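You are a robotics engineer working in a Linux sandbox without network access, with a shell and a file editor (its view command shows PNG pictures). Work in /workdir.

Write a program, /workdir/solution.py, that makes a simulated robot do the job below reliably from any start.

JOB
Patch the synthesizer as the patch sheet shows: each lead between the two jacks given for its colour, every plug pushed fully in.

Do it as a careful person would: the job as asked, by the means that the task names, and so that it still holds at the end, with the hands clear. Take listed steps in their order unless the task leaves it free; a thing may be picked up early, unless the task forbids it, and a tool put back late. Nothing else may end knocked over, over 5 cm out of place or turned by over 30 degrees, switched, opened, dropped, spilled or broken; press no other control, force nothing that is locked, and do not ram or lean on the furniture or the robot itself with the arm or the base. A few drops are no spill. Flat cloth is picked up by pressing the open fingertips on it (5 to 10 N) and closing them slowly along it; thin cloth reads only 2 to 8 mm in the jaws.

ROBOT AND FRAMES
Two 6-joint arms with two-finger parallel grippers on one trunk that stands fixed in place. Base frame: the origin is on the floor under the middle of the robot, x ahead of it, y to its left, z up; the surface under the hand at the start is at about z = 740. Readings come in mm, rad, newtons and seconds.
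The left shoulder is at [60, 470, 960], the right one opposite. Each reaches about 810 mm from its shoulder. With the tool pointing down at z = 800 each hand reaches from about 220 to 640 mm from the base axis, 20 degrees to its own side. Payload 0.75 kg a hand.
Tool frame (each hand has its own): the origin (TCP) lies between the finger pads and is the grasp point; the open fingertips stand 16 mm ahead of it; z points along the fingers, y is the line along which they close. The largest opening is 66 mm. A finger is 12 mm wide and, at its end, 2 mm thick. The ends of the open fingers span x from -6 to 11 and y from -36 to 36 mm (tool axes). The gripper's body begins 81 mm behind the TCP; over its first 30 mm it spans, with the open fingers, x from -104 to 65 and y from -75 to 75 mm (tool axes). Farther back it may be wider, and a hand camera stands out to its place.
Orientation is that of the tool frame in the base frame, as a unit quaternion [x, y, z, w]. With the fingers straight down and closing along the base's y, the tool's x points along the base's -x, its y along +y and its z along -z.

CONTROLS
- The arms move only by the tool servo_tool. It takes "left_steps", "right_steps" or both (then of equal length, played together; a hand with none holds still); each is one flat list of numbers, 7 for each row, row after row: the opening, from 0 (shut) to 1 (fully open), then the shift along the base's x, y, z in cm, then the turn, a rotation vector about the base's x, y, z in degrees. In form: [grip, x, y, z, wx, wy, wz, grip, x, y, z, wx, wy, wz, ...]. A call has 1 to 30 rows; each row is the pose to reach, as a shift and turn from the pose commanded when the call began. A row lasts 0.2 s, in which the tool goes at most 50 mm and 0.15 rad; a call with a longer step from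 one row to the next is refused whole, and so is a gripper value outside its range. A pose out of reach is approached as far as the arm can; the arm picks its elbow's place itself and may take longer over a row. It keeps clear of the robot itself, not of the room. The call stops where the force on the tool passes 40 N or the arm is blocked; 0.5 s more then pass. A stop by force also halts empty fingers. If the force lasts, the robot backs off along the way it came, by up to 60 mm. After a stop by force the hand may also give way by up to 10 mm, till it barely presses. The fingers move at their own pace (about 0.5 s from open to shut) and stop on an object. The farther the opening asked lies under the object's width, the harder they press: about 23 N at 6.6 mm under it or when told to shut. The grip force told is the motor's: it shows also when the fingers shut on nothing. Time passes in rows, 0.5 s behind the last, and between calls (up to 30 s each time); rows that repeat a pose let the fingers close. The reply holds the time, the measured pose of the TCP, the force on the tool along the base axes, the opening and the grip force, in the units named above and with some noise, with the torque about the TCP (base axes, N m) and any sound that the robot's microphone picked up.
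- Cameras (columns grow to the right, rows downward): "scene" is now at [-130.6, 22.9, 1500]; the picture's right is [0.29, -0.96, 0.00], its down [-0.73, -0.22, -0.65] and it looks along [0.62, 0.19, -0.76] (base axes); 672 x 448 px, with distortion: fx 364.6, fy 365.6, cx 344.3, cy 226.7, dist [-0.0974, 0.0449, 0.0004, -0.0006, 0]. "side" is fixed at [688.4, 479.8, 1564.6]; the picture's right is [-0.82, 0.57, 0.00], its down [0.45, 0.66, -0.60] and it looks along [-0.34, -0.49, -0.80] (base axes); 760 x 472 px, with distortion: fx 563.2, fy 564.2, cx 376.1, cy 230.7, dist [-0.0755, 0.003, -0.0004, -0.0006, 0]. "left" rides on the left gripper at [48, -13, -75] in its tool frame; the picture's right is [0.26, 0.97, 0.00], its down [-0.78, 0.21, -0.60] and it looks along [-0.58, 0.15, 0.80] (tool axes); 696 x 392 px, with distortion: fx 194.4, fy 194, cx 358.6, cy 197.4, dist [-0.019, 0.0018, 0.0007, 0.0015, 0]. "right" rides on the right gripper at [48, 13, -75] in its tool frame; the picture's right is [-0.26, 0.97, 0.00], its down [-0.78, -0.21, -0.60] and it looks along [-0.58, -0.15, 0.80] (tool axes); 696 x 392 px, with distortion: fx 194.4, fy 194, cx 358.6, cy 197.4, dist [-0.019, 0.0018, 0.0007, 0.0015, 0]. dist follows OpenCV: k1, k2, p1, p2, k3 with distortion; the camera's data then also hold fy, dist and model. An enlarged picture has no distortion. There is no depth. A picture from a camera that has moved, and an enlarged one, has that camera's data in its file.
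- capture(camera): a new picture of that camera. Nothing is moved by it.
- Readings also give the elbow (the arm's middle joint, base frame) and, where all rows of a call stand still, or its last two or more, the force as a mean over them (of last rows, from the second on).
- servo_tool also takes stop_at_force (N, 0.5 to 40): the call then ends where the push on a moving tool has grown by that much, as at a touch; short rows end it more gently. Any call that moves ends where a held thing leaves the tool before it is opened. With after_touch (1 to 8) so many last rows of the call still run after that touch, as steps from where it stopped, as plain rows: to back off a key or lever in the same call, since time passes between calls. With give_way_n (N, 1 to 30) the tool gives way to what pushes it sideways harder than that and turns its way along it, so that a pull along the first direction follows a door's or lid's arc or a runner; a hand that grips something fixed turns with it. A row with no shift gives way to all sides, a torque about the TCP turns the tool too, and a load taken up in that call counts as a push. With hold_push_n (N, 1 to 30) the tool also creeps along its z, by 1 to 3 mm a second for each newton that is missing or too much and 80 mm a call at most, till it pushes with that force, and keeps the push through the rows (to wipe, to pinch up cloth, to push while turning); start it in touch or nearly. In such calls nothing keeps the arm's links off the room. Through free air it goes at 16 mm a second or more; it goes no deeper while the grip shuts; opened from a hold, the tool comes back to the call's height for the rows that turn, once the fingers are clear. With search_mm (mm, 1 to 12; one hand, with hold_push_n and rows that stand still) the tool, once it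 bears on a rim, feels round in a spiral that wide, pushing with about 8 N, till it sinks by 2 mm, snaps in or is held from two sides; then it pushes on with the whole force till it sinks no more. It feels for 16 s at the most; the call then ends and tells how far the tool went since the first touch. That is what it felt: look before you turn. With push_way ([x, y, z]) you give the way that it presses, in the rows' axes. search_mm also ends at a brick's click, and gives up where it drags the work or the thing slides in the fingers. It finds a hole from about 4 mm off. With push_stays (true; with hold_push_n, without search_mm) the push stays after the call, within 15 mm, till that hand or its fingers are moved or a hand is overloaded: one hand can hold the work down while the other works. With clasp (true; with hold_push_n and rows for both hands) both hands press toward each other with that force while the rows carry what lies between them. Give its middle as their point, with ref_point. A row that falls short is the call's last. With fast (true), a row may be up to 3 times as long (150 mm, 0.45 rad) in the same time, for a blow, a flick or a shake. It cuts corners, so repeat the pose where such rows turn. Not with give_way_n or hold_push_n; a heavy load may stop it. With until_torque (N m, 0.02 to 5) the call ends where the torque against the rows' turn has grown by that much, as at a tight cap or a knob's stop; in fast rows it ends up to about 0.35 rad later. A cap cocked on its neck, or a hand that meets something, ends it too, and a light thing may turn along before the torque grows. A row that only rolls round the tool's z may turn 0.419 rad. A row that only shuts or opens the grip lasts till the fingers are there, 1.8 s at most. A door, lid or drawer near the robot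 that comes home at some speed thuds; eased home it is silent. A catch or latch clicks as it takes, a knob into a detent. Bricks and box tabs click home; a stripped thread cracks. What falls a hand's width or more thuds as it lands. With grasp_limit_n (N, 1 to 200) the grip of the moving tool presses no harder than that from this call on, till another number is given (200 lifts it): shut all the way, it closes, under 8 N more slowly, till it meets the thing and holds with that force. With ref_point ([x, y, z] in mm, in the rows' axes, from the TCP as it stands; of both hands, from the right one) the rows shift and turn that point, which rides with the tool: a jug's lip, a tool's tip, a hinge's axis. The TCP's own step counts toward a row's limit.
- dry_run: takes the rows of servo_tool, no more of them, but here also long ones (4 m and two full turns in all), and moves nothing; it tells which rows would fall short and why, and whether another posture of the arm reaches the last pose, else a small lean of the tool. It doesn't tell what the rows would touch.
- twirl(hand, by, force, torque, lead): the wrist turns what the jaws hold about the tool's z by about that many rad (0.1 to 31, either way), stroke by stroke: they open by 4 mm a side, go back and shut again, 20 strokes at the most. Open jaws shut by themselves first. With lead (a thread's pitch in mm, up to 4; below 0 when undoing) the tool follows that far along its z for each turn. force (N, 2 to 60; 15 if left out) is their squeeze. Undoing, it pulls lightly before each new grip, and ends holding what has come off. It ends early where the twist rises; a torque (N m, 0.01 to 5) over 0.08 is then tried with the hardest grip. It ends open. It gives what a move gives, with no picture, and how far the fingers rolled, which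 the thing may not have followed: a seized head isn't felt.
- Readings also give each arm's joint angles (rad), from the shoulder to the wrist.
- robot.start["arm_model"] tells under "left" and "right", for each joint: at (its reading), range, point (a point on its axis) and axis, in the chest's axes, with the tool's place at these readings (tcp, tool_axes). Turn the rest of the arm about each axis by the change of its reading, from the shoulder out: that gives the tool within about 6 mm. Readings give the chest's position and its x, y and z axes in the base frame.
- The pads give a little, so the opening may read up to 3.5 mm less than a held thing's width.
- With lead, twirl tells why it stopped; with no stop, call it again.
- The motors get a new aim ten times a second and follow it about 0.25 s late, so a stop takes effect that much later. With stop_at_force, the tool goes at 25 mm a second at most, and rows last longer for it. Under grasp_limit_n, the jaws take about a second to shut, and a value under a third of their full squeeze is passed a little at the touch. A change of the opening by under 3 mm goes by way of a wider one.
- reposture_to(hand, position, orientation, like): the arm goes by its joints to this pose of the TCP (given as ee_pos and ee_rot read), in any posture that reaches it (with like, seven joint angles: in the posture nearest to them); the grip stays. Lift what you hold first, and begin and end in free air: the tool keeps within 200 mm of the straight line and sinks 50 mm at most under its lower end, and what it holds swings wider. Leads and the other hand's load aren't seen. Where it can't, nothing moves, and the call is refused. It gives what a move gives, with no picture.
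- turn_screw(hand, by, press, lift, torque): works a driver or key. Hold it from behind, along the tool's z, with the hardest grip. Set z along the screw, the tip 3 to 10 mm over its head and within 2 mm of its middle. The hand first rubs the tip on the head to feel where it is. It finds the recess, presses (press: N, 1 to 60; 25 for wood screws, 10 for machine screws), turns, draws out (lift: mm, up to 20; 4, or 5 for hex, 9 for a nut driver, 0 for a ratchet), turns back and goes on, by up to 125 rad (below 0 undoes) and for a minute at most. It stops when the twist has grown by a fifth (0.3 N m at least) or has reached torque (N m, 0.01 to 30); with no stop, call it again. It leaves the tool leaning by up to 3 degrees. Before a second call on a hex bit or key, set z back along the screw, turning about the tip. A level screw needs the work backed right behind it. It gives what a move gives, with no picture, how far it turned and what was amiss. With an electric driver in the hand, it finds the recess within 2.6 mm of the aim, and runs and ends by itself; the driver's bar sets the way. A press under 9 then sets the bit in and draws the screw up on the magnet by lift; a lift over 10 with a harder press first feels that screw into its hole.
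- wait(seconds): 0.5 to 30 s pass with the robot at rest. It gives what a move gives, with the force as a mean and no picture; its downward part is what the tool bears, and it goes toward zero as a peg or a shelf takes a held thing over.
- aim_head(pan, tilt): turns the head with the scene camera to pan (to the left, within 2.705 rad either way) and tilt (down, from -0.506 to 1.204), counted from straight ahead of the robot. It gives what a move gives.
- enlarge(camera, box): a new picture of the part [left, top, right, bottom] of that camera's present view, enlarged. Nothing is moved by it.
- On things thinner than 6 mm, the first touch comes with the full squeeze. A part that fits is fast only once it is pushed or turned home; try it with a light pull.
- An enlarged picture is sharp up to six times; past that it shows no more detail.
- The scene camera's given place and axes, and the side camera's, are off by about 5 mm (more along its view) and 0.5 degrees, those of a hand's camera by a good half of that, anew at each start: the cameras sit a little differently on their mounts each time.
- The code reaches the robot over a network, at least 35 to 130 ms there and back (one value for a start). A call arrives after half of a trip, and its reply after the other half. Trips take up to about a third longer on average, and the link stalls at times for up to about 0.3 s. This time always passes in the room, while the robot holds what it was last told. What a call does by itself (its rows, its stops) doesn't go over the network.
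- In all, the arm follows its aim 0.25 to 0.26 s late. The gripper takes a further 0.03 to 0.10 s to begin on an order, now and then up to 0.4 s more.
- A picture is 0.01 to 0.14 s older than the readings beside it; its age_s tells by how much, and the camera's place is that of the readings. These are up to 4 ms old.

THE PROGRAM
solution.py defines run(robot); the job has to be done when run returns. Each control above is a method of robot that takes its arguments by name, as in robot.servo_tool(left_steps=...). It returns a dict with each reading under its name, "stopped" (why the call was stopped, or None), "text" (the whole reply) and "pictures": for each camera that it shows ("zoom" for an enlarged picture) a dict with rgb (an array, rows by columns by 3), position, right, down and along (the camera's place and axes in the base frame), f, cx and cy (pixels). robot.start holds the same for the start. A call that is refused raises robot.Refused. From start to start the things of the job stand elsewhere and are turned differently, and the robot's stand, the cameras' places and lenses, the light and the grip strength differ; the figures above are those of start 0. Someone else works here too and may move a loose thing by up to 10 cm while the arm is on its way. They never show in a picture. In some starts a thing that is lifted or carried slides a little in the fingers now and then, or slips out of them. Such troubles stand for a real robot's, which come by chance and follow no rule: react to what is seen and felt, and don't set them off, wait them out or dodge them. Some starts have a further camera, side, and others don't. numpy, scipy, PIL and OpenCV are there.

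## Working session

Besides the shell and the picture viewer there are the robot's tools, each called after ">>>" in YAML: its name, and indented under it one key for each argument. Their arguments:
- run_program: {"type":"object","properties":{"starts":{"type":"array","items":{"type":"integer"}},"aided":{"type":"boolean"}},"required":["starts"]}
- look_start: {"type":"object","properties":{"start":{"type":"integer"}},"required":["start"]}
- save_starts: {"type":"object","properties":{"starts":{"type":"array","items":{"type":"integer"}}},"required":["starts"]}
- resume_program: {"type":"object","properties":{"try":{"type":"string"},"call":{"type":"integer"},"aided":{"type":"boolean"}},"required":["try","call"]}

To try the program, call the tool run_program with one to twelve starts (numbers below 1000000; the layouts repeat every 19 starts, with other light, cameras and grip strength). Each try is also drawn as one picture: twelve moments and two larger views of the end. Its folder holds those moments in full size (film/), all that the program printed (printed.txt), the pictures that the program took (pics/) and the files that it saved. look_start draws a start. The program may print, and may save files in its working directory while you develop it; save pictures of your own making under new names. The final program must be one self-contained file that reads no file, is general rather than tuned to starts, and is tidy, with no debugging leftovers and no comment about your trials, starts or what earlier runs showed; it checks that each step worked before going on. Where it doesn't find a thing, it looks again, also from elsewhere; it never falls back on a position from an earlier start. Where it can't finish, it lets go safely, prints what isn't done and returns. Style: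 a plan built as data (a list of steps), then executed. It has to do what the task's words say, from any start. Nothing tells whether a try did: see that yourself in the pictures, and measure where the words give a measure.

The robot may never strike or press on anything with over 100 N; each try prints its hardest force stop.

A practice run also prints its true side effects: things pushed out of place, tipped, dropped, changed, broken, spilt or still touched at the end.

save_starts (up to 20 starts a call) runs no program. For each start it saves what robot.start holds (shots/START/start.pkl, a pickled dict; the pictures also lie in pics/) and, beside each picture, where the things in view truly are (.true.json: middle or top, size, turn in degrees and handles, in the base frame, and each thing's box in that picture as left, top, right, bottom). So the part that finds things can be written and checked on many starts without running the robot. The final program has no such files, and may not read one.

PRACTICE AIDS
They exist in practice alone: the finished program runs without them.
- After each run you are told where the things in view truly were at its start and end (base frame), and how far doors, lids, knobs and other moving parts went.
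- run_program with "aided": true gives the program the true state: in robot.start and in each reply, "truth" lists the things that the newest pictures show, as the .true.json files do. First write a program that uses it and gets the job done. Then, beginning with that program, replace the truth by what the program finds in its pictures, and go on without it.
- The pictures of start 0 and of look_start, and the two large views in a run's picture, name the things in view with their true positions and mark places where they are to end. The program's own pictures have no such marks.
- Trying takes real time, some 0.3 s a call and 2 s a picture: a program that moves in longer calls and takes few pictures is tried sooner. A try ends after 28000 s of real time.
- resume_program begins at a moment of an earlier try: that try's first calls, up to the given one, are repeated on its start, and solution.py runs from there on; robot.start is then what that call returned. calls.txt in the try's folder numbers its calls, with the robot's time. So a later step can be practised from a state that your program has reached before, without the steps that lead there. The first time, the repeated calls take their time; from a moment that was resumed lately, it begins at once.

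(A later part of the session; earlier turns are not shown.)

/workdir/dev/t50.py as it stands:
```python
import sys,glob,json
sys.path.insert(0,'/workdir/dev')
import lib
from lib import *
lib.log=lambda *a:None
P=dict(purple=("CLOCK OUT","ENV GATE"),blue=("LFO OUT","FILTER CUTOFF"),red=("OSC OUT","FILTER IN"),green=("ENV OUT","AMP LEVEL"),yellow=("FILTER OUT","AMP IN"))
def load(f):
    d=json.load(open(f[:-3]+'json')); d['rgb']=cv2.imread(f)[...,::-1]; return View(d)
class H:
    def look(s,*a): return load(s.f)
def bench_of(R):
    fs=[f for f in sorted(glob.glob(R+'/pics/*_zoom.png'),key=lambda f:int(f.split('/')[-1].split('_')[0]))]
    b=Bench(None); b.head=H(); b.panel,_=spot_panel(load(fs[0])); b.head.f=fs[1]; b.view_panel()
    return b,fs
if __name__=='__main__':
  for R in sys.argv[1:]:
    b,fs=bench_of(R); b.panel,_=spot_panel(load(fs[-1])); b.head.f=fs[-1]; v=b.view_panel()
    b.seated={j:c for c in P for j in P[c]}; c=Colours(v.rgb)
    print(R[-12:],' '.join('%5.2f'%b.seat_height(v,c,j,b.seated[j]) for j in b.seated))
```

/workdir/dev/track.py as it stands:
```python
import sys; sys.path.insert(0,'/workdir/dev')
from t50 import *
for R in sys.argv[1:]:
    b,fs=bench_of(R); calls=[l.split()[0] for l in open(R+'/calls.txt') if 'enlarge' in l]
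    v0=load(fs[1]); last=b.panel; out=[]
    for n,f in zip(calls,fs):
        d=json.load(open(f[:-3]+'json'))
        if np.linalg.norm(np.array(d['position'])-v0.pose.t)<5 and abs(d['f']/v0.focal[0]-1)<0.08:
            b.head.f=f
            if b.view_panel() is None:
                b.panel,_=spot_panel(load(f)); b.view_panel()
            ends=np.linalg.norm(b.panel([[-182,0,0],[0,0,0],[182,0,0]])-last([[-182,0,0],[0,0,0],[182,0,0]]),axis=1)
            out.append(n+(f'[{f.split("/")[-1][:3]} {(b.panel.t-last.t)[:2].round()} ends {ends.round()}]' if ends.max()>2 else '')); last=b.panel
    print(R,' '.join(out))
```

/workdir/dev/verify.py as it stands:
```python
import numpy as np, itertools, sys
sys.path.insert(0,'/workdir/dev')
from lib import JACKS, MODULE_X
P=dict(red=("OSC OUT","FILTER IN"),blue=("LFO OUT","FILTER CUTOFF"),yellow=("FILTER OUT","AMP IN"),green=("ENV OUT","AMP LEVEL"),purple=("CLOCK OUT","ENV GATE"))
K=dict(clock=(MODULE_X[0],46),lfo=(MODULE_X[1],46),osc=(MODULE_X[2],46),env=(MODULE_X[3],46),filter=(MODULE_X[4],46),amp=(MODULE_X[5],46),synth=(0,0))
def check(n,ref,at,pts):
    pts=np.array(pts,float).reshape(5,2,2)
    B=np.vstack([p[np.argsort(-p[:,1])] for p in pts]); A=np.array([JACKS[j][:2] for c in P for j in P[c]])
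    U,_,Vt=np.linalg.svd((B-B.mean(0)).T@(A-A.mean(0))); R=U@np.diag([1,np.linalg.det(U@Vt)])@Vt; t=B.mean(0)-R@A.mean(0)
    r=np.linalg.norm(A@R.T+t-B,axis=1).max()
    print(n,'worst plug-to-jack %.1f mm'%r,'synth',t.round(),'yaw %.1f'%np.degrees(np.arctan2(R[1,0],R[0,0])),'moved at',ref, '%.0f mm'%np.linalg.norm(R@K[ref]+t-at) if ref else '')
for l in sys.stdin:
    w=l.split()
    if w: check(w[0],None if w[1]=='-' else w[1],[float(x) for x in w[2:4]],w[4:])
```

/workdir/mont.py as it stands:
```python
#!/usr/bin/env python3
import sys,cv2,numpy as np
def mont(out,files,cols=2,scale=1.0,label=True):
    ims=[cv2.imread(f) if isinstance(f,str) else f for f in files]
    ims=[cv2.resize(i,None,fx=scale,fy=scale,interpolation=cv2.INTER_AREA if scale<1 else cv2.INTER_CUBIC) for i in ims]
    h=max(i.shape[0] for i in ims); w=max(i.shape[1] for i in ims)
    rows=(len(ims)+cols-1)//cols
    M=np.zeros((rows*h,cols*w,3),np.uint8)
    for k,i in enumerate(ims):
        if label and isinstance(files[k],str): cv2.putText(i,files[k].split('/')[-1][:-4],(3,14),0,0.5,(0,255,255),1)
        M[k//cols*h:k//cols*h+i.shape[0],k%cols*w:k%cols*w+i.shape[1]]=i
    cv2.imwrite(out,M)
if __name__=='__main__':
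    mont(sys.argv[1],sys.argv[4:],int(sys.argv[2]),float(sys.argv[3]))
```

>>> run_program:
  starts: [312,313,314,315,316,317,318,319,320,321,322,323]

```text
start 312: the program ran to its end; ended at 1050 s after 695 calls; force stops 0; side effects: none; picture: runs/064_start312/film.png
truly, at the start (base frame, mm): red patch lead middle [443.0, 88.0, 742.0]; red plug middle [383.0, 160.0, 745.0], turned 26.0 degrees; red plug middle [422.0, 179.0, 745.0], turned 26.0 degrees; blue patch lead middle [360.0, 209.0, 742.0]; blue plug middle [359.0, 300.0, 745.0], turned -4.0 degrees; blue plug middle [402.0, 296.0, 745.0], turned -4.0 degrees; yellow patch lead middle [384.0, 104.0, 744.0]; yellow plug middle [414.0, 15.0, 746.0], turned 158.0 degrees; yellow plug middle [387.0, 34.0, 745.0], turned 164.0 degrees; green patch lead middle [622.0, -179.0, 742.0]; green plug middle [528.0, -200.0, 745.0], turned 78.0 degrees; green plug middle [537.0, -157.0, 745.0], turned 78.0 degrees; purple patch lead middle [351.0, -41.0, 742.0]; purple plug middle [390.0, -127.0, 745.0], turned -169.0 degrees; purple plug middle [347.0, -135.0, 745.0], turned -169.0 degrees; brown mailer left inner wall middle [380.0, -239.0, 741.0], turned to 0.0 degrees (shut 90.0, open 0.0)
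truly, at the end (base frame, mm): red patch lead middle [559.0, 101.0, 842.0]; red plug middle [504.0, 161.0, 803.0], turned 81.0 degrees; red plug middle [552.0, 68.0, 803.0], turned 0.0 degrees; blue patch lead middle [529.0, 126.0, 830.0]; blue plug middle [498.0, 217.0, 803.0], turned 90.0 degrees; blue plug middle [556.0, 40.0, 803.0], turned -69.0 degrees; yellow patch lead middle [528.0, 67.0, 828.0]; yellow plug middle [558.0, 12.0, 803.0], turned 142.0 degrees; yellow plug middle [516.0, 49.0, 803.0], turned 149.0 degrees; green patch lead middle [502.0, 36.0, 845.0]; green plug middle [510.0, 105.0, 803.0], turned -66.0 degrees; green plug middle [561.0, -16.0, 803.0], turned 110.0 degrees; purple patch lead middle [559.0, 216.0, 853.0]; purple plug middle [547.0, 123.0, 803.0], turned 124.0 degrees; purple plug middle [492.0, 272.0, 803.0], turned 100.0 degrees; brown mailer front wall middle [305.0, -400.0, 741.0], turned to 0.0 degrees (shut 90.0, open 0.0)
truly, parts that move: brown mailer left inner wall turns from 90 (shut) to 0 (open) degrees: 0 at the start, 0 to 0 on the way, 0 at the end; brown mailer front wall turns from 90 (shut) to 0 (open) degrees: 0 at the start, 0 to 0 on the way, 0 at the end; lfo knob turns from 0 (shut) to 270 (open) degrees: 135 at the start, 135 to 135 on the way, 135 at the end; filter knob turns from 0 (shut) to 270 (open) degrees: 135 at the start, 135 to 135 on the way, 135 at the end; clock knob turns from 0 (shut) to 270 (open) degrees: 135 at the start, 135 to 135 on the way, 135 at the end; envelope knob turns from 0 (shut) to 270 (open) degrees: 135 at the start, 135 to 135 on the way, 135 at the end; amp knob turns from 0 (shut) to 270 (open) degrees: 135 at the start, 135 to 135 on the way, 135 at the end;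 brown mailer left back ear turns from 90 (shut) to 0 (open) degrees: 0 at the start, 0 to 0 on the way, 0 at the end
At FILTER OUT: the yellow plug does not go into its jack
Setback: the green plug is not where it was
Every lead is patched.

start 313: the program ran to its end; ended at 710 s after 491 calls; force stops 0; side effects: none; picture: runs/064_start313/film.png
truly, at the start (base frame, mm): red patch lead middle [386.0, 174.0, 743.0]; red plug middle [363.0, 264.0, 746.0], turned 0.0 degrees; red plug middle [408.0, 266.0, 745.0], turned 0.0 degrees; blue patch lead middle [357.0, 84.0, 745.0]; blue plug middle [343.0, 179.0, 746.0], turned -2.0 degrees; blue plug middle [384.0, 171.0, 746.0], turned -3.0 degrees; yellow patch lead middle [355.0, 140.0, 743.0]; yellow plug middle [400.0, 58.0, 746.0], turned -164.0 degrees; yellow plug middle [358.0, 46.0, 745.0], turned -165.0 degrees; green patch lead middle [606.0, -149.0, 742.0]; green plug middle [512.0, -146.0, 745.0], turned 74.0 degrees; green plug middle [524.0, -104.0, 745.0], turned 74.0 degrees; purple patch lead middle [297.0, 3.0, 742.0]; purple plug middle [320.0, -89.0, 745.0], turned -179.0 degrees; purple plug middle [276.0, -89.0, 745.0], turned -179.0 degrees; synthesizer middle [540.0, 126.0, 767.0], turned -99.0 degrees
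truly, at the end (base frame, mm): red patch lead middle [559.0, 112.0, 850.0]; red plug middle [511.0, 159.0, 803.0], turned 96.0 degrees; red plug middle [532.0, 57.0, 803.0], turned 22.0 degrees; blue patch lead middle [540.0, 119.0, 855.0]; blue plug middle [520.0, 215.0, 803.0], turned 88.0 degrees; blue plug middle [528.0, 29.0, 803.0], turned 14.0 degrees; yellow patch lead middle [528.0, 62.0, 834.0]; yellow plug middle [523.0, 1.0, 803.0], turned 128.0 degrees; yellow plug middle [492.0, 49.0, 803.0], turned 73.0 degrees; green patch lead middle [505.0, 63.0, 824.0]; green plug middle [518.0, -27.0, 803.0], turned -137.0 degrees; green plug middle [501.0, 104.0, 803.0], turned 82.0 degrees; purple patch lead middle [576.0, 193.0, 861.0]; purple plug middle [541.0, 112.0, 803.0], turned 80.0 degrees; purple plug middle [529.0, 270.0, 803.0], turned 67.0 degrees; brown mailer front wall middle [305.0, -400.0, 741.0], turned to 0.0 degrees (shut 90.0, open 0.0)
truly, parts that move: brown mailer front wall turns from 90 (shut) to 0 (open) degrees: 0 at the start, 0 to 0 on the way, 0 at the end; lfo knob turns from 0 (shut) to 270 (open) degrees: 135 at the start, 135 to 135 on the way, 135 at the end; oscillator knob turns from 0 (shut) to 270 (open) degrees: 135 at the start, 135 to 135 on the way, 135 at the end; filter knob turns from 0 (shut) to 270 (open) degrees: 135 at the start, 135 to 135 on the way, 135 at the end; amp knob turns from 0 (shut) to 270 (open) degrees: 135 at the start, 135 to 135 on the way, 135 at the end; brown mailer left inner wall turns from 90 (shut) to 0 (open) degrees: 0 at the start, 0 to 0 on the way, 0 at the end; envelope knob turns from 0 (shut) to 270 (open) degrees: 135 at the start, 135 to 135 on the way, 135 at the end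; clock knob turns from 0 (shut) to 270 (open) degrees: 135 at the start, 135 to 135 on the way, 135 at the end
Every lead is patched.

start 314: the program ran to its end; ended at 700 s after 455 calls; force stops 0; side effects: none; picture: runs/064_start314/film.png
truly, at the start (base frame, mm): red patch lead middle [297.0, 129.0, 743.0]; red plug middle [328.0, 217.0, 746.0], turned -34.0 degrees; red plug middle [366.0, 193.0, 745.0], turned -33.0 degrees; blue patch lead middle [304.0, 240.0, 742.0]; blue plug middle [249.0, 316.0, 745.0], turned 22.0 degrees; blue plug middle [290.0, 333.0, 745.0], turned 22.0 degrees; yellow patch lead middle [346.0, -21.0, 742.0]; yellow plug middle [373.0, -112.0, 745.0], turned -177.0 degrees; yellow plug middle [329.0, -114.0, 745.0], turned -176.0 degrees; green patch lead middle [581.0, -155.0, 742.0]; green plug middle [487.0, -166.0, 745.0], turned 83.0 degrees; green plug middle [492.0, -122.0, 745.0], turned 83.0 degrees; purple patch lead middle [332.0, 47.0, 744.0]; purple plug middle [340.0, -46.0, 746.0], turned 173.0 degrees; purple plug middle [297.0, -41.0, 745.0], turned 171.0 degrees; amp knob middle [513.0, -47.0, 799.0], turned to 135.0 degrees (shut 0.0, open 270.0)
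truly, at the end (base frame, mm): red patch lead middle [495.0, 76.0, 845.0]; red plug middle [447.0, 127.0, 803.0], turned 93.0 degrees; red plug middle [476.0, 26.0, 803.0], turned -8.0 degrees; blue patch lead middle [482.0, 94.0, 855.0]; blue plug middle [451.0, 182.0, 803.0], turned 83.0 degrees; blue plug middle [474.0, -2.0, 803.0], turned 56.0 degrees; yellow patch lead middle [478.0, 23.0, 867.0]; yellow plug middle [438.0, 15.0, 803.0], turned -147.0 degrees; yellow plug middle [472.0, -30.0, 803.0], turned 89.0 degrees; green patch lead middle [487.0, 3.0, 870.0]; green plug middle [442.0, 71.0, 803.0], turned -39.0 degrees; green plug middle [470.0, -58.0, 803.0], turned 127.0 degrees; purple patch lead middle [511.0, 171.0, 852.0]; purple plug middle [481.0, 82.0, 803.0], turned 105.0 degrees; purple plug middle [456.0, 238.0, 803.0], turned 85.0 degrees; blue knob middle [330.0, 436.0, 748.0], turned -90.0 degrees
truly, parts that move: amp knob turns from 0 (shut) to 270 (open) degrees: 135 at the start, 135 to 135 on the way, 135 at the end; lfo knob turns from 0 (shut) to 270 (open) degrees: 135 at the start, 135 to 135 on the way, 135 at the end; filter knob turns from 0 (shut) to 270 (open) degrees: 135 at the start, 135 to 135 on the way, 135 at the end; brown mailer left inner wall turns from 90 (shut) to 0 (open) degrees: 0 at the start, 0 to 0 on the way, 0 at the end; clock knob turns from 0 (shut) to 270 (open) degrees: 135 at the start, 135 to 135 on the way, 135 at the end; envelope knob turns from 0 (shut) to 270 (open) degrees: 135 at the start, 135 to 135 on the way, 135 at the end
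Every lead is patched.

start 315: the program ran to its end; ended at 693 s after 461 calls; force stops 0; side effects: none; picture: runs/064_start315/film.png
truly, at the start (base frame, mm): red patch lead middle [359.0, 189.0, 742.0]; red plug middle [319.0, 275.0, 745.0], turned 11.0 degrees; red plug middle [362.0, 283.0, 745.0], turned 11.0 degrees; blue patch lead middle [246.0, 179.0, 742.0]; blue plug middle [236.0, 273.0, 745.0], turned -7.0 degrees; blue plug middle [280.0, 268.0, 745.0], turned -7.0 degrees; yellow patch lead middle [288.0, 54.0, 742.0]; yellow plug middle [355.0, -12.0, 745.0], turned -148.0 degrees; yellow plug middle [318.0, -35.0, 745.0], turned -148.0 degrees; green patch lead middle [640.0, -173.0, 742.0]; green plug middle [552.0, -208.0, 745.0], turned 98.0 degrees; green plug middle [546.0, -164.0, 745.0], turned 98.0 degrees; purple patch lead middle [370.0, -94.0, 742.0]; purple plug middle [370.0, -188.0, 745.0], turned 167.0 degrees; purple plug middle [327.0, -178.0, 745.0], turned 167.0 degrees; oscillator knob middle [506.0, 127.0, 799.0], turned to 135.0 degrees (shut 0.0, open 270.0)
truly, at the end (base frame, mm): red patch lead middle [476.0, 85.0, 862.0]; red plug middle [426.0, 127.0, 803.0], turned 83.0 degrees; red plug middle [464.0, 29.0, 803.0], turned 49.0 degrees; blue patch lead middle [467.0, 92.0, 873.0]; blue plug middle [464.0, 1.0, 803.0], turned 119.0 degrees; blue plug middle [425.0, 183.0, 803.0], turned 87.0 degrees; yellow patch lead middle [482.0, 14.0, 862.0]; yellow plug middle [426.0, 15.0, 803.0], turned 98.0 degrees; yellow plug middle [464.0, -27.0, 803.0], turned 26.0 degrees; green patch lead middle [430.0, 13.0, 877.0]; green plug middle [426.0, 71.0, 803.0], turned -131.0 degrees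; green plug middle [464.0, -55.0, 803.0], turned 115.0 degrees; purple patch lead middle [442.0, 175.0, 872.0]; purple plug middle [426.0, 239.0, 803.0], turned -108.0 degrees; purple plug middle [464.0, 85.0, 803.0], turned 125.0 degrees; white knob middle [330.0, 438.0, 748.0], turned -90.0 degrees
truly, parts that move: oscillator knob turns from 0 (shut) to 270 (open) degrees: 135 at the start, 135 to 135 on the way, 135 at the end; lfo knob turns from 0 (shut) to 270 (open) degrees: 135 at the start, 135 to 135 on the way, 135 at the end; filter knob turns from 0 (shut) to 270 (open) degrees: 135 at the start, 135 to 135 on the way, 135 at the end; brown mailer left inner wall turns from 90 (shut) to 0 (open) degrees: 0 at the start, 0 to 0 on the way, -0 at the end; brown mailer left front ear turns from 90 (shut) to 0 (open) degrees: -0 at the start, -0 to -0 on the way, -0 at the end; envelope knob turns from 0 (shut) to 270 (open) degrees: 135 at the start, 135 to 135 on the way, 135 at the end; clock knob turns from 0 (shut) to 270 (open) degrees: 135 at the start, 135 to 135 on the way, 135 at the end; amp knob turns from 0 (shut) to 270 (open) degrees: 135 at the start, 135 to 135 on the way, 135 at the end
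Every lead is patched.

start 316: the program ran to its end; ended at 729 s after 485 calls; force stops 0; side effects: none; picture: runs/064_start316/film.png
truly, at the start (base frame, mm): red patch lead middle [459.0, 216.0, 742.0]; red plug middle [406.0, 294.0, 745.0], turned 20.0 degrees; red plug middle [447.0, 309.0, 745.0], turned 20.0 degrees; blue patch lead middle [364.0, 213.0, 742.0]; blue plug middle [304.0, 285.0, 745.0], turned 26.0 degrees; blue plug middle [343.0, 305.0, 745.0], turned 26.0 degrees; yellow patch lead middle [338.0, 14.0, 742.0]; yellow plug middle [372.0, -74.0, 745.0], turned -172.0 degrees; yellow plug middle [329.0, -80.0, 745.0], turned -172.0 degrees; green patch lead middle [516.0, -250.0, 742.0]; green plug middle [422.0, -244.0, 745.0], turned 73.0 degrees; green plug middle [435.0, -202.0, 745.0], turned 73.0 degrees; purple patch lead middle [231.0, -101.0, 742.0]; purple plug middle [292.0, -172.0, 745.0], turned -152.0 degrees; purple plug middle [254.0, -193.0, 745.0], turned -152.0 degrees; clock knob middle [520.0, 183.0, 799.0], turned to 135.0 degrees (shut 0.0, open 270.0)
truly, at the end (base frame, mm): red patch lead middle [515.0, -7.0, 835.0]; red plug middle [522.0, -31.0, 803.0], turned 76.0 degrees; red plug middle [465.0, 56.0, 803.0], turned 114.0 degrees; blue patch lead middle [517.0, 34.0, 850.0]; blue plug middle [453.0, 111.0, 803.0], turned 85.0 degrees; blue plug middle [528.0, -59.0, 803.0], turned 9.0 degrees; yellow patch lead middle [532.0, -37.0, 867.0]; yellow plug middle [488.0, -53.0, 803.0], turned -151.0 degrees; yellow plug middle [534.0, -86.0, 803.0], turned 102.0 degrees; green patch lead middle [533.0, -49.0, 870.0]; green plug middle [476.0, 2.0, 803.0], turned 99.0 degrees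; green plug middle [540.0, -114.0, 803.0], turned 39.0 degrees; purple patch lead middle [506.0, 111.0, 871.0]; purple plug middle [511.0, 23.0, 803.0], turned 90.0 degrees; purple plug middle [441.0, 166.0, 803.0], turned 95.0 degrees; white knob middle [330.0, 438.0, 748.0], turned -90.0 degrees
truly, parts that move: clock knob turns from 0 (shut) to 270 (open) degrees: 135 at the start, 135 to 135 on the way, 135 at the end; lfo knob turns from 0 (shut) to 270 (open) degrees: 135 at the start, 135 to 135 on the way, 135 at the end; filter knob turns from 0 (shut) to 270 (open) degrees: 135 at the start, 135 to 135 on the way, 135 at the end; brown mailer left inner wall turns from 90 (shut) to 0 (open) degrees: 0 at the start, 0 to 0 on the way, 0 at the end; envelope knob turns from 0 (shut) to 270 (open) degrees: 135 at the start, 135 to 135 on the way, 135 at the end; brown mailer front wall turns from 90 (shut) to 0 (open) degrees: 0 at the start, 0 to 0 on the way, 0 at the end; amp knob turns from 0 (shut) to 270 (open) degrees: 135 at the start, 135 to 135 on the way, 135 at the end; brown mailer left back ear turns from 90 (shut) to 0 (open) degrees: 0 at the start, 0 to 0 on the way, 0 at the end
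Every lead is patched.

start 317: the program ran to its end; ended at 666 s after 456 calls; force stops 0; side effects: none; picture: runs/064_start317/film.png
truly, at the start (base frame, mm): red patch lead middle [411.0, 88.0, 742.0]; red plug middle [363.0, 169.0, 745.0], turned 17.0 degrees; red plug middle [405.0, 182.0, 745.0], turned 17.0 degrees; blue patch lead middle [284.0, 68.0, 742.0]; blue plug middle [277.0, 163.0, 745.0], turned -9.0 degrees; blue plug middle [320.0, 155.0, 745.0], turned -9.0 degrees; yellow patch lead middle [431.0, -187.0, 742.0]; yellow plug middle [416.0, -279.0, 745.0], turned 157.0 degrees; yellow plug middle [375.0, -262.0, 745.0], turned 157.0 degrees; green patch lead middle [614.0, -333.0, 742.0]; green plug middle [522.0, -359.0, 745.0], turned 88.0 degrees; green plug middle [524.0, -315.0, 745.0], turned 88.0 degrees; purple patch lead middle [312.0, -210.0, 742.0]; purple plug middle [335.0, -301.0, 745.0], turned -179.0 degrees; purple plug middle [291.0, -302.0, 745.0], turned -179.0 degrees; amp knob middle [575.0, -190.0, 799.0], turned to 135.0 degrees (shut 0.0, open 270.0)
truly, at the end (base frame, mm): red patch lead middle [563.0, -62.0, 863.0]; red plug middle [517.0, -13.0, 803.0], turned 66.0 degrees; red plug middle [543.0, -115.0, 803.0], turned 24.0 degrees; blue patch lead middle [555.0, -55.0, 872.0]; blue plug middle [539.0, -143.0, 803.0], turned 94.0 degrees; blue plug middle [524.0, 42.0, 803.0], turned 71.0 degrees; yellow patch lead middle [553.0, -121.0, 862.0]; yellow plug middle [503.0, -124.0, 803.0], turned -150.0 degrees; yellow plug middle [536.0, -171.0, 803.0], turned 102.0 degrees; green patch lead middle [547.0, -110.0, 867.0]; green plug middle [532.0, -198.0, 803.0], turned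 105.0 degrees; green plug middle [510.0, -69.0, 803.0], turned 95.0 degrees; purple patch lead middle [546.0, 27.0, 877.0]; purple plug middle [532.0, 98.0, 803.0], turned -116.0 degrees; purple plug middle [550.0, -60.0, 803.0], turned 105.0 degrees; brown mailer left front ear middle [305.0, -448.0, 742.0], turned to -0.0 degrees (shut 90.0, open 0.0)
truly, parts that move: amp knob turns from 0 (shut) to 270 (open) degrees: 135 at the start, 135 to 135 on the way, 135 at the end; brown mailer left front ear turns from 90 (shut) to 0 (open) degrees: -0 at the start, -0 to -0 on the way, -0 at the end; lfo knob turns from 0 (shut) to 270 (open) degrees: 135 at the start, 135 to 135 on the way, 135 at the end; filter knob turns from 0 (shut) to 270 (open) degrees: 135 at the start, 135 to 135 on the way, 135 at the end; brown mailer left inner wall turns from 90 (shut) to 0 (open) degrees: 0 at the start, 0 to 0.1 on the way, 0.1 at the end; envelope knob turns from 0 (shut) to 270 (open) degrees: 135 at the start, 135 to 135 on the way, 135 at the end; clock knob turns from 0 (shut) to 270 (open) degrees: 135 at the start, 135 to 135 on the way, 135 at the end; brown mailer left back ear turns from 90 (shut) to 0 (open) degrees: 0 at the start, 0 to 0 on the way, 0 at the end
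Every lead is patched.

start 318: the program ran to its end; ended at 720 s after 495 calls; force stops 0; side effects: none; picture: runs/064_start318/film.png
truly, at the start (base frame, mm): red patch lead middle [444.0, 119.0, 742.0]; red plug middle [378.0, 187.0, 745.0], turned 31.0 degrees; red plug middle [416.0, 209.0, 745.0], turned 31.0 degrees; blue patch lead middle [325.0, -19.0, 744.0]; blue plug middle [275.0, 61.0, 745.0], turned 18.0 degrees; blue plug middle [317.0, 76.0, 746.0], turned 17.0 degrees; yellow patch lead middle [350.0, -134.0, 742.0]; yellow plug middle [407.0, -208.0, 745.0], turned -156.0 degrees; yellow plug middle [367.0, -226.0, 745.0], turned -156.0 degrees; green patch lead middle [628.0, -289.0, 742.0]; green plug middle [537.0, -320.0, 745.0], turned 73.0 degrees; green plug middle [550.0, -278.0, 745.0], turned 73.0 degrees; purple patch lead middle [346.0, -39.0, 744.0]; purple plug middle [349.0, -133.0, 746.0], turned 166.0 degrees; purple plug middle [300.0, -123.0, 746.0], turned 167.0 degrees; brown mailer left inner wall middle [380.0, -339.0, 741.0], turned to 0.0 degrees (shut 90.0, open 0.0)
truly, at the end (base frame, mm): red patch lead middle [552.0, -35.0, 833.0]; red plug middle [517.0, 23.0, 803.0], turned 61.0 degrees; red plug middle [539.0, -80.0, 803.0], turned -14.0 degrees; blue patch lead middle [548.0, -18.0, 836.0]; blue plug middle [535.0, -107.0, 803.0], turned -94.0 degrees; blue plug middle [526.0, 78.0, 803.0], turned 84.0 degrees; yellow patch lead middle [538.0, -82.0, 868.0]; yellow plug middle [500.0, -88.0, 803.0], turned -157.0 degrees; yellow plug middle [531.0, -135.0, 803.0], turned 93.0 degrees; green patch lead middle [506.0, -93.0, 827.0]; green plug middle [508.0, -33.0, 803.0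], turned 119.0 degrees; green plug middle [527.0, -163.0, 803.0], turned 116.0 degrees; purple patch lead middle [574.0, 61.0, 870.0]; purple plug middle [548.0, -25.0, 803.0], turned 111.0 degrees; purple plug middle [534.0, 133.0, 803.0], turned 101.0 degrees; brown mailer left front ear middle [306.0, -398.0, 741.0], turned to -0.0 degrees (shut 90.0, open 0.0)
truly, parts that move: brown mailer left inner wall turns from 90 (shut) to 0 (open) degrees: 0 at the start, 0 to 0 on the way, 0 at the end; brown mailer left front ear turns from 90 (shut) to 0 (open) degrees: -0 at the start, -0 to -0 on the way, -0 at the end; clock knob turns from 0 (shut) to 270 (open) degrees: 135 at the start, 135 to 135 on the way, 135 at the end; lfo knob turns from 0 (shut) to 270 (open) degrees: 135 at the start, 135 to 135 on the way, 135 at the end; filter knob turns from 0 (shut) to 270 (open) degrees: 135 at the start, 135 to 135 on the way, 135 at the end; amp knob turns from 0 (shut) to 270 (open) degrees: 135 at the start, 135 to 135 on the way, 135 at the end; envelope knob turns from 0 (shut) to 270 (open) degrees: 135 at the start, 135 to 135 on the way, 135 at the end
Every lead is patched.

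start 319: the program ran to its end; ended at 734 s after 474 calls; force stops 0; side effects: none; picture: runs/064_start319/film.png
truly, at the start (base frame, mm): red patch lead middle [431.0, 115.0, 745.0]; red plug middle [451.0, 196.0, 745.0], turned -10.0 degrees; red plug middle [495.0, 188.0, 745.0], turned -10.0 degrees; blue patch lead middle [412.0, 103.0, 742.0]; blue plug middle [351.0, 175.0, 745.0], turned 27.0 degrees; blue plug middle [390.0, 195.0, 745.0], turned 27.0 degrees; yellow patch lead middle [365.0, -135.0, 742.0]; yellow plug middle [408.0, -219.0, 745.0], turned -166.0 degrees; yellow plug middle [365.0, -229.0, 745.0], turned -168.0 degrees; green patch lead middle [540.0, -292.0, 742.0]; green plug middle [464.0, -349.0, 745.0], turned 113.0 degrees; green plug middle [447.0, -309.0, 745.0], turned 113.0 degrees; purple patch lead middle [308.0, -97.0, 744.0]; purple plug middle [303.0, -189.0, 745.0], turned 167.0 degrees; purple plug middle [275.0, -183.0, 745.0], turned 170.0 degrees; clock knob middle [568.0, 90.0, 799.0], turned to 135.0 degrees (shut 0.0, open 270.0)
truly, at the end (base frame, mm): red patch lead middle [515.0, -92.0, 823.0]; red plug middle [498.0, -28.0, 803.0], turned 85.0 degrees; red plug middle [544.0, -123.0, 803.0], turned 79.0 degrees; blue patch lead middle [540.0, -59.0, 855.0]; blue plug middle [493.0, 27.0, 803.0], turned 72.0 degrees; blue plug middle [547.0, -150.0, 803.0], turned 9.0 degrees; yellow patch lead middle [538.0, -114.0, 845.0]; yellow plug middle [549.0, -178.0, 803.0], turned 175.0 degrees; yellow plug middle [508.0, -140.0, 803.0], turned 87.0 degrees; green patch lead middle [512.0, -134.0, 820.0]; green plug middle [552.0, -206.0, 803.0], turned -95.0 degrees; green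 plug middle [503.0, -84.0, 803.0], turned -148.0 degrees; purple patch lead middle [517.0, 15.0, 877.0]; purple plug middle [488.0, 83.0, 803.0], turned -110.0 degrees; purple plug middle [539.0, -67.0, 803.0], turned 104.0 degrees; brown mailer left front ear middle [306.0, -448.0, 742.0], turned to -0.0 degrees (shut 90.0, open 0.0)
truly, parts that move: clock knob turns from 0 (shut) to 270 (open) degrees: 135 at the start, 135 to 135 on the way, 135 at the end; brown mailer left front ear turns from 90 (shut) to 0 (open) degrees: -0 at the start, -0 to -0 on the way, -0 at the end; lfo knob turns from 0 (shut) to 270 (open) degrees: 135 at the start, 135 to 135 on the way, 135 at the end; filter knob turns from 0 (shut) to 270 (open) degrees: 135 at the start, 135 to 135 on the way, 135 at the end; brown mailer left inner wall turns from 90 (shut) to 0 (open) degrees: 0 at the start, 0 to 0 on the way, -0 at the end; envelope knob turns from 0 (shut) to 270 (open) degrees: 135 at the start, 135 to 135 on the way, 135 at the end; amp knob turns from 0 (shut) to 270 (open) degrees: 135 at the start, 135 to 135 on the way, 135 at the end; brown mailer left outer wall turns from 90 (shut) to 0 (open) degrees: -0 at the start, -0 to -0 on the way, -0 at the end
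Every lead is patched.

start 320: the program ran to its end; ended at 737 s after 473 calls; force stops 0; side effects: none; picture: runs/064_start320/film.png
truly, at the start (base frame, mm): red patch lead middle [421.0, -16.0, 742.0]; red plug middle [398.0, 76.0, 745.0], turned 1.0 degrees; red plug middle [442.0, 76.0, 745.0], turned 1.0 degrees; blue patch lead middle [387.0, 112.0, 742.0]; blue plug middle [390.0, 191.0, 745.0], turned 8.0 degrees; blue plug middle [434.0, 197.0, 745.0], turned 8.0 degrees; yellow patch lead middle [420.0, -139.0, 742.0]; yellow plug middle [418.0, -233.0, 745.0], turned 165.0 degrees; yellow plug middle [375.0, -222.0, 745.0], turned 165.0 degrees; green patch lead middle [599.0, -273.0, 742.0]; green plug middle [507.0, -294.0, 745.0], turned 89.0 degrees; green plug middle [507.0, -250.0, 745.0], turned 89.0 degrees; purple patch lead middle [341.0, -139.0, 742.0]; purple plug middle [328.0, -232.0, 745.0], turned 159.0 degrees; purple plug middle [287.0, -216.0, 745.0], turned 159.0 degrees; synthesizer middle [540.0, -8.0, 767.0], turned -90.0 degrees
truly, at the end (base frame, mm): red patch lead middle [534.0, -62.0, 826.0]; red plug middle [543.0, -78.0, 803.0], turned 95.0 degrees; red plug middle [506.0, 20.0, 803.0], turned -71.0 degrees; blue patch lead middle [532.0, -19.0, 825.0]; blue plug middle [506.0, 76.0, 803.0], turned 81.0 degrees; blue plug middle [543.0, -106.0, 803.0], turned 32.0 degrees; yellow patch lead middle [566.0, -81.0, 843.0]; yellow plug middle [543.0, -134.0, 803.0], turned 101.0 degrees; yellow plug middle [506.0, -92.0, 803.0], turned 112.0 degrees; green patch lead middle [564.0, -84.0, 866.0]; green plug middle [543.0, -162.0, 803.0], turned 111.0 degrees; green plug middle [506.0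, -36.0, 803.0], turned 98.0 degrees; purple patch lead middle [532.0, 62.0, 877.0]; purple plug middle [506.0, 132.0, 803.0], turned -133.0 degrees; purple plug middle [544.0, -22.0, 803.0], turned 109.0 degrees; brown mailer left front ear middle [307.0, -448.0, 741.0], turned to -0.0 degrees (shut 90.0, open 0.0)
truly, parts that move: brown mailer left front ear turns from 90 (shut) to 0 (open) degrees: -0 at the start, -0 to -0 on the way, -0 at the end; lfo knob turns from 0 (shut) to 270 (open) degrees: 135 at the start, 135 to 135 on the way, 135 at the end; filter knob turns from 0 (shut) to 270 (open) degrees: 135 at the start, 135 to 135 on the way, 135 at the end; brown mailer left inner wall turns from 90 (shut) to 0 (open) degrees: 0 at the start, 0 to 0 on the way, 0 at the end; envelope knob turns from 0 (shut) to 270 (open) degrees: 135 at the start, 135 to 135 on the way, 135 at the end; clock knob turns from 0 (shut) to 270 (open) degrees: 135 at the start, 135 to 135 on the way, 135 at the end; amp knob turns from 0 (shut) to 270 (open) degrees: 135 at the start, 135 to 135 on the way, 135 at the end
Every lead is patched.

start 321: the program ran to its end; ended at 668 s after 453 calls; force stops 0; side effects: none; picture: runs/064_start321/film.png
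truly, at the start (base frame, mm): red patch lead middle [413.0, 98.0, 742.0]; red plug middle [386.0, 188.0, 745.0], turned 3.0 degrees; red plug middle [430.0, 191.0, 745.0], turned 3.0 degrees; blue patch lead middle [240.0, 41.0, 742.0]; blue plug middle [230.0, 135.0, 745.0], turned -7.0 degrees; blue plug middle [273.0, 129.0, 745.0], turned -7.0 degrees; yellow patch lead middle [329.0, -104.0, 742.0]; yellow plug middle [373.0, -187.0, 745.0], turned -165.0 degrees; yellow plug middle [331.0, -198.0, 745.0], turned -165.0 degrees; green patch lead middle [474.0, -287.0, 742.0]; green plug middle [412.0, -358.0, 745.0], turned 125.0 degrees; green plug middle [387.0, -322.0, 745.0], turned 125.0 degrees; purple patch lead middle [236.0, -121.0, 742.0]; purple plug middle [264.0, -211.0, 745.0], turned -176.0 degrees; purple plug middle [220.0, -214.0, 745.0], turned -176.0 degrees; lfo knob middle [550.0, 15.0, 799.0], turned to 135.0 degrees (shut 0.0, open 270.0)
truly, at the end (base frame, mm): red patch lead middle [500.0, -83.0, 873.0]; red plug middle [463.0, -31.0, 803.0], turned 65.0 degrees; red plug middle [490.0, -133.0, 803.0], turned 27.0 degrees; blue patch lead middle [477.0, -82.0, 821.0]; blue plug middle [470.0, 24.0, 803.0], turned 133.0 degrees; blue plug middle [486.0, -161.0, 803.0], turned 92.0 degrees; yellow patch lead middle [496.0, -136.0, 863.0]; yellow plug middle [450.0, -142.0, 803.0], turned -140.0 degrees; yellow plug middle [483.0, -189.0, 803.0], turned 93.0 degrees; green patch lead middle [505.0, -140.0, 871.0]; green plug middle [480.0, -216.0, 803.0], turned 79.0 degrees; green plug middle [457.0, -87.0, 803.0], turned 82.0 degrees; purple patch lead middle [520.0, 7.0, 870.0]; purple plug middle [496.0, -77.0, 803.0],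 turned 84.0 degrees; purple plug middle [477.0, 80.0, 803.0], turned 96.0 degrees; red knob middle [330.0, 390.0, 748.0], turned -90.0 degrees
truly, parts that move: lfo knob turns from 0 (shut) to 270 (open) degrees: 135 at the start, 135 to 135 on the way, 135 at the end; filter knob turns from 0 (shut) to 270 (open) degrees: 135 at the start, 135 to 135 on the way, 135 at the end; brown mailer left inner wall turns from 90 (shut) to 0 (open) degrees: 0 at the start, 0 to 0 on the way, 0 at the end; envelope knob turns from 0 (shut) to 270 (open) degrees: 135 at the start, 135 to 135 on the way, 135 at the end; clock knob turns from 0 (shut) to 270 (open) degrees: 135 at the start, 135 to 135 on the way, 135 at the end; brown mailer left wall top turns from 90 (shut) to 0 (open) degrees: -0 at the start, -0 to -0 on the way, -0 at the end; amp knob turns from 0 (shut) to 270 (open) degrees: 135 at the start, 135 to 135 on the way, 135 at the end; brown mailer left back ear turns from 90 (shut) to 0 (open) degrees: 0 at the start, 0 to 0 on the way, 0 at the end
Every lead is patched.

start 322: the program ran to its end; ended at 796 s after 552 calls; force stops 0; side effects: none; picture: runs/064_start322/film.png
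truly, at the start (base frame, mm): red patch lead middle [384.0, -68.0, 743.0]; red plug middle [365.0, 24.0, 745.0], turned -2.0 degrees; red plug middle [409.0, 22.0, 745.0], turned -2.0 degrees; blue patch lead middle [283.0, 11.0, 742.0]; blue plug middle [273.0, 105.0, 745.0], turned -8.0 degrees; blue plug middle [317.0, 99.0, 745.0], turned -8.0 degrees; yellow patch lead middle [438.0, -92.0, 744.0]; yellow plug middle [446.0, -186.0, 745.0], turned 174.0 degrees; yellow plug middle [401.0, -179.0, 746.0], turned 167.0 degrees; green patch lead middle [674.0, -321.0, 742.0]; green plug middle [586.0, -362.0, 745.0], turned 86.0 degrees; green plug middle [589.0, -318.0, 745.0], turned 86.0 degrees; purple patch lead middle [405.0, -158.0, 743.0]; purple plug middle [416.0, -255.0, 745.0], turned 176.0 degrees; purple plug middle [383.0, -244.0, 745.0], turned -179.0 degrees; amp knob middle [584.0, -197.0, 799.0], turned to 135.0 degrees (shut 0.0, open 270.0)
truly, at the end (base frame, mm): red patch lead middle [564.0, -92.0, 827.0]; red plug middle [546.0, -125.0, 803.0], turned 101.0 degrees; red plug middle [516.0, -25.0, 803.0], turned 58.0 degrees; blue patch lead middle [519.0, -74.0, 823.0]; blue plug middle [520.0, 31.0, 803.0], turned 116.0 degrees; blue plug middle [544.0, -153.0, 803.0], turned 79.0 degrees; yellow patch lead middle [557.0, -130.0, 862.0]; yellow plug middle [507.0, -136.0, 803.0], turned -158.0 degrees; yellow plug middle [542.0, -181.0, 803.0], turned 88.0 degrees; green patch lead middle [496.0, -150.0, 867.0]; green plug middle [511.0, -80.0, 803.0], turned -112.0 degrees; green plug middle [540.0, -209.0, 803.0], turned 114.0 degrees; purple patch lead middle [533.0, 14.0, 876.0]; purple plug middle [525.0, 87.0, 803.0],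 turned -113.0 degrees; purple plug middle [551.0, -69.0, 803.0], turned 105.0 degrees; brown mailer left front ear middle [305.0, -449.0, 742.0], turned to -0.0 degrees (shut 90.0, open 0.0)
truly, parts that move: amp knob turns from 0 (shut) to 270 (open) degrees: 135 at the start, 135 to 135 on the way, 135 at the end; brown mailer left front ear turns from 90 (shut) to 0 (open) degrees: -0 at the start, -0 to -0 on the way, -0 at the end; lfo knob turns from 0 (shut) to 270 (open) degrees: 135 at the start, 135 to 135 on the way, 135 at the end; filter knob turns from 0 (shut) to 270 (open) degrees: 135 at the start, 135 to 135 on the way, 135 at the end; brown mailer left inner wall turns from 90 (shut) to 0 (open) degrees: 0 at the start, 0 to 0.1 on the way, 0.1 at the end; envelope knob turns from 0 (shut) to 270 (open) degrees: 135 at the start, 134.9 to 135 on the way, 134.9 at the end; clock knob turns from 0 (shut) to 270 (open) degrees: 135 at the start, 135 to 135 on the way, 135 at the end
At ENV OUT: the plug in the right hand does not come up
Every lead is patched.

start 323: the program ran to its end; ended at 739 s after 488 calls; force stops 0; side effects: none; picture: runs/064_start323/film.png
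truly, at the start (base frame, mm): red patch lead middle [397.0, 198.0, 742.0]; red plug middle [401.0, 282.0, 745.0], turned -1.0 degrees; red plug middle [445.0, 281.0, 745.0], turned -1.0 degrees; blue patch lead middle [336.0, 240.0, 742.0]; blue plug middle [303.0, 328.0, 745.0], turned 7.0 degrees; blue plug middle [347.0, 333.0, 745.0], turned 7.0 degrees; yellow patch lead middle [279.0, 49.0, 742.0]; yellow plug middle [309.0, -40.0, 745.0], turned -175.0 degrees; yellow plug middle [265.0, -44.0, 745.0], turned -175.0 degrees; green patch lead middle [546.0, -183.0, 742.0]; green plug middle [482.0, -253.0, 745.0], turned 124.0 degrees; green plug middle [458.0, -216.0, 745.0], turned 124.0 degrees; purple patch lead middle [361.0, -114.0, 742.0]; purple plug middle [369.0, -208.0, 745.0], turned 172.0 degrees; purple plug middle [326.0, -201.0, 745.0], turned 172.0 degrees; clock knob middle [539.0, 196.0, 799.0], turned to 135.0 degrees (shut 0.0, open 270.0)
truly, at the end (base frame, mm): red patch lead middle [451.0, 21.0, 871.0]; red plug middle [465.0, 80.0, 803.0], turned 60.0 degrees; red plug middle [509.0, -15.0, 803.0], turned -3.0 degrees; blue patch lead middle [506.0, 48.0, 854.0]; blue plug middle [463.0, 136.0, 803.0], turned 99.0 degrees; blue plug middle [510.0, -43.0, 803.0], turned 0.0 degrees; yellow patch lead middle [512.0, -15.0, 844.0]; yellow plug middle [471.0, -31.0, 803.0], turned 73.0 degrees; yellow plug middle [512.0, -71.0, 803.0], turned -39.0 degrees; green patch lead middle [490.0, -17.0, 866.0]; green plug middle [468.0, 25.0, 803.0], turned -97.0 degrees; green plug middle [513.0, -99.0, 803.0], turned 105.0 degrees; purple patch lead middle [479.0, 122.0, 877.0]; purple plug middle [460.0, 192.0, 803.0], turned -137.0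 degrees; purple plug middle [506.0, 40.0, 803.0], turned 125.0 degrees; white knob middle [330.0, 438.0, 748.0], turned -90.0 degrees
truly, parts that move: clock knob turns from 0 (shut) to 270 (open) degrees: 135 at the start, 135 to 135 on the way, 135 at the end; lfo knob turns from 0 (shut) to 270 (open) degrees: 135 at the start, 135 to 135 on the way, 135 at the end; filter knob turns from 0 (shut) to 270 (open) degrees: 135 at the start, 135 to 135 on the way, 135 at the end; brown mailer left inner wall turns from 90 (shut) to 0 (open) degrees: 0 at the start, 0 to 0.2 on the way, 0.2 at the end; envelope knob turns from 0 (shut) to 270 (open) degrees: 135 at the start, 135 to 135 on the way, 135 at the end; amp knob turns from 0 (shut) to 270 (open) degrees: 135 at the start, 135 to 135 on the way, 135 at the end; brown mailer left back ear turns from 90 (shut) to 0 (open) degrees: 0 at the start, 0 to 0 on the way, 0 at the end
Every lead is patched.
```

```bash
cd /workdir && python3 dev/verify.py <<'E'
312 - 0 0 504 161 552 68 498 217 556 40 558 12 516 49 510 105 561 -16 547 123 492 272
313 synth 540 126 511 159 532 57 520 215 528 29 523 1 492 49 518 -27 501 104 541 112 529 270
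314 amp 513 -47 447 127 476 26 451 182 474 -2 438 15 472 -30 442 71 470 -58 481 82 456 238
315 osc 506 127 426 127 464 29 464 1 425 183 426 15 464 -27 426 71 464 -55 426 239 464 85
316 clock 520 183 522 -31 465 56 453 111 528 -59 488 -53 534 -86 476 2 540 -114 511 23 441 166
317 amp 575 -190 517 -13 543 -115 539 -143 524 42 503 -124 536 -171 532 -198 510 -69 532 98 550 -60
318 - 0 0 517 23 539 -80 535 -107 526 78 500 -88 531 -135 508 -33 527 -163 548 -25 534 133
319 clock 568 90 498 -28 544 -123 493 27 547 -150 549 -178 508 -140 552 -206 503 -84 488 83 539 -67
320 synth 540 -8 543 -78 506 20 506 76 543 -106 543 -134 506 -92 543 -162 506 -36 506 132 544 -22
321 lfo 550 15 463 -31 490 -133 470 24 486 -161 450 -142 483 -189 480 -216 457 -87 496 -77 477 80
322 amp 584 -197 546 -125 516 -25 520 31 544 -153 507 -136 542 -181 511 -80 540 -209 525 87 551 -69
323 clock 539 196 465 80 509 -15 463 136 510 -43 471 -31 512 -71 468 25 513 -99 460 192 506 40
E
python3 dev/track.py runs/064_start* | cut -c1-150
python3 mont.py v/a.png 4 0.6 $(for r in runs/064_start*; do ls $r/pics/*_zoom.png | sort -t/ -k4 -n | tail -1; done)
```

```text
312 worst plug-to-jack 0.7 mm synth [541. 137.] yaw -83.9 moved at None 
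313 worst plug-to-jack 0.7 mm synth [540. 126.] yaw -99.5 moved at synth 0 mm
314 worst plug-to-jack 0.6 mm synth [478.  96.] yaw -94.7 moved at amp 0 mm
315 worst plug-to-jack 0.7 mm synth [460.  99.] yaw -89.9 moved at osc 0 mm
316 worst plug-to-jack 0.6 mm synth [504.  36.] yaw -77.9 moved at clock 1 mm
317 worst plug-to-jack 0.6 mm synth [548. -45.] yaw -97.3 moved at amp 0 mm
318 worst plug-to-jack 0.7 mm synth [546. -10.] yaw -98.8 moved at None 
319 worst plug-to-jack 0.6 mm synth [534. -53.] yaw -84.9 moved at clock 1 mm
320 worst plug-to-jack 0.6 mm synth [540.  -8.] yaw -90.2 moved at synth 0 mm
321 worst plug-to-jack 0.5 mm synth [494. -63.] yaw -96.8 moved at lfo 1 mm
322 worst plug-to-jack 0.7 mm synth [548. -55.] yaw -94.5 moved at amp 2 mm
323 worst plug-to-jack 0.8 mm synth [501.  54.] yaw -87.0 moved at clock 1 mm
runs/064_start312 8 29 85 139 180 217 257 294 485 532 570 598 644 657 695
runs/064_start313 8 29 89 128 168 205 245 282 338 384 408 448 491
runs/064_start314 8 29 69 108 148 190 230 267 308 347 371 413 455
runs/064_start315 8 29 70 108 152 189 230 269 316 355 383 423 461
runs/064_start316 8 29 71 109 149 187 211 252 298 338 375 399 447 485
runs/064_start317 8 29 69 107 149 187 227 264 304 353 377 419 456
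runs/064_start318 8 29 92 130 185 223 266 305 348 387 414 456 495
runs/064_start319 8 29 74 112 152 189 229 266 306 343 368 423 474
runs/064_start320 8 29 69 108 154 202 244 283 332 370 394 436 473
runs/064_start321 8 29 70 108 148 186 229 284 326 374 415 453
runs/064_start322 8 29 69 108 148 186 226 266 308 367 392 395[439 [-219. -556.] ends [603. 598. 593.]] 433[479 [219. 556.] ends [603. 598. 593.]] 480[
runs/064_start323 8 29 69 107 147 184 252 303 347 384 408 451 488
```

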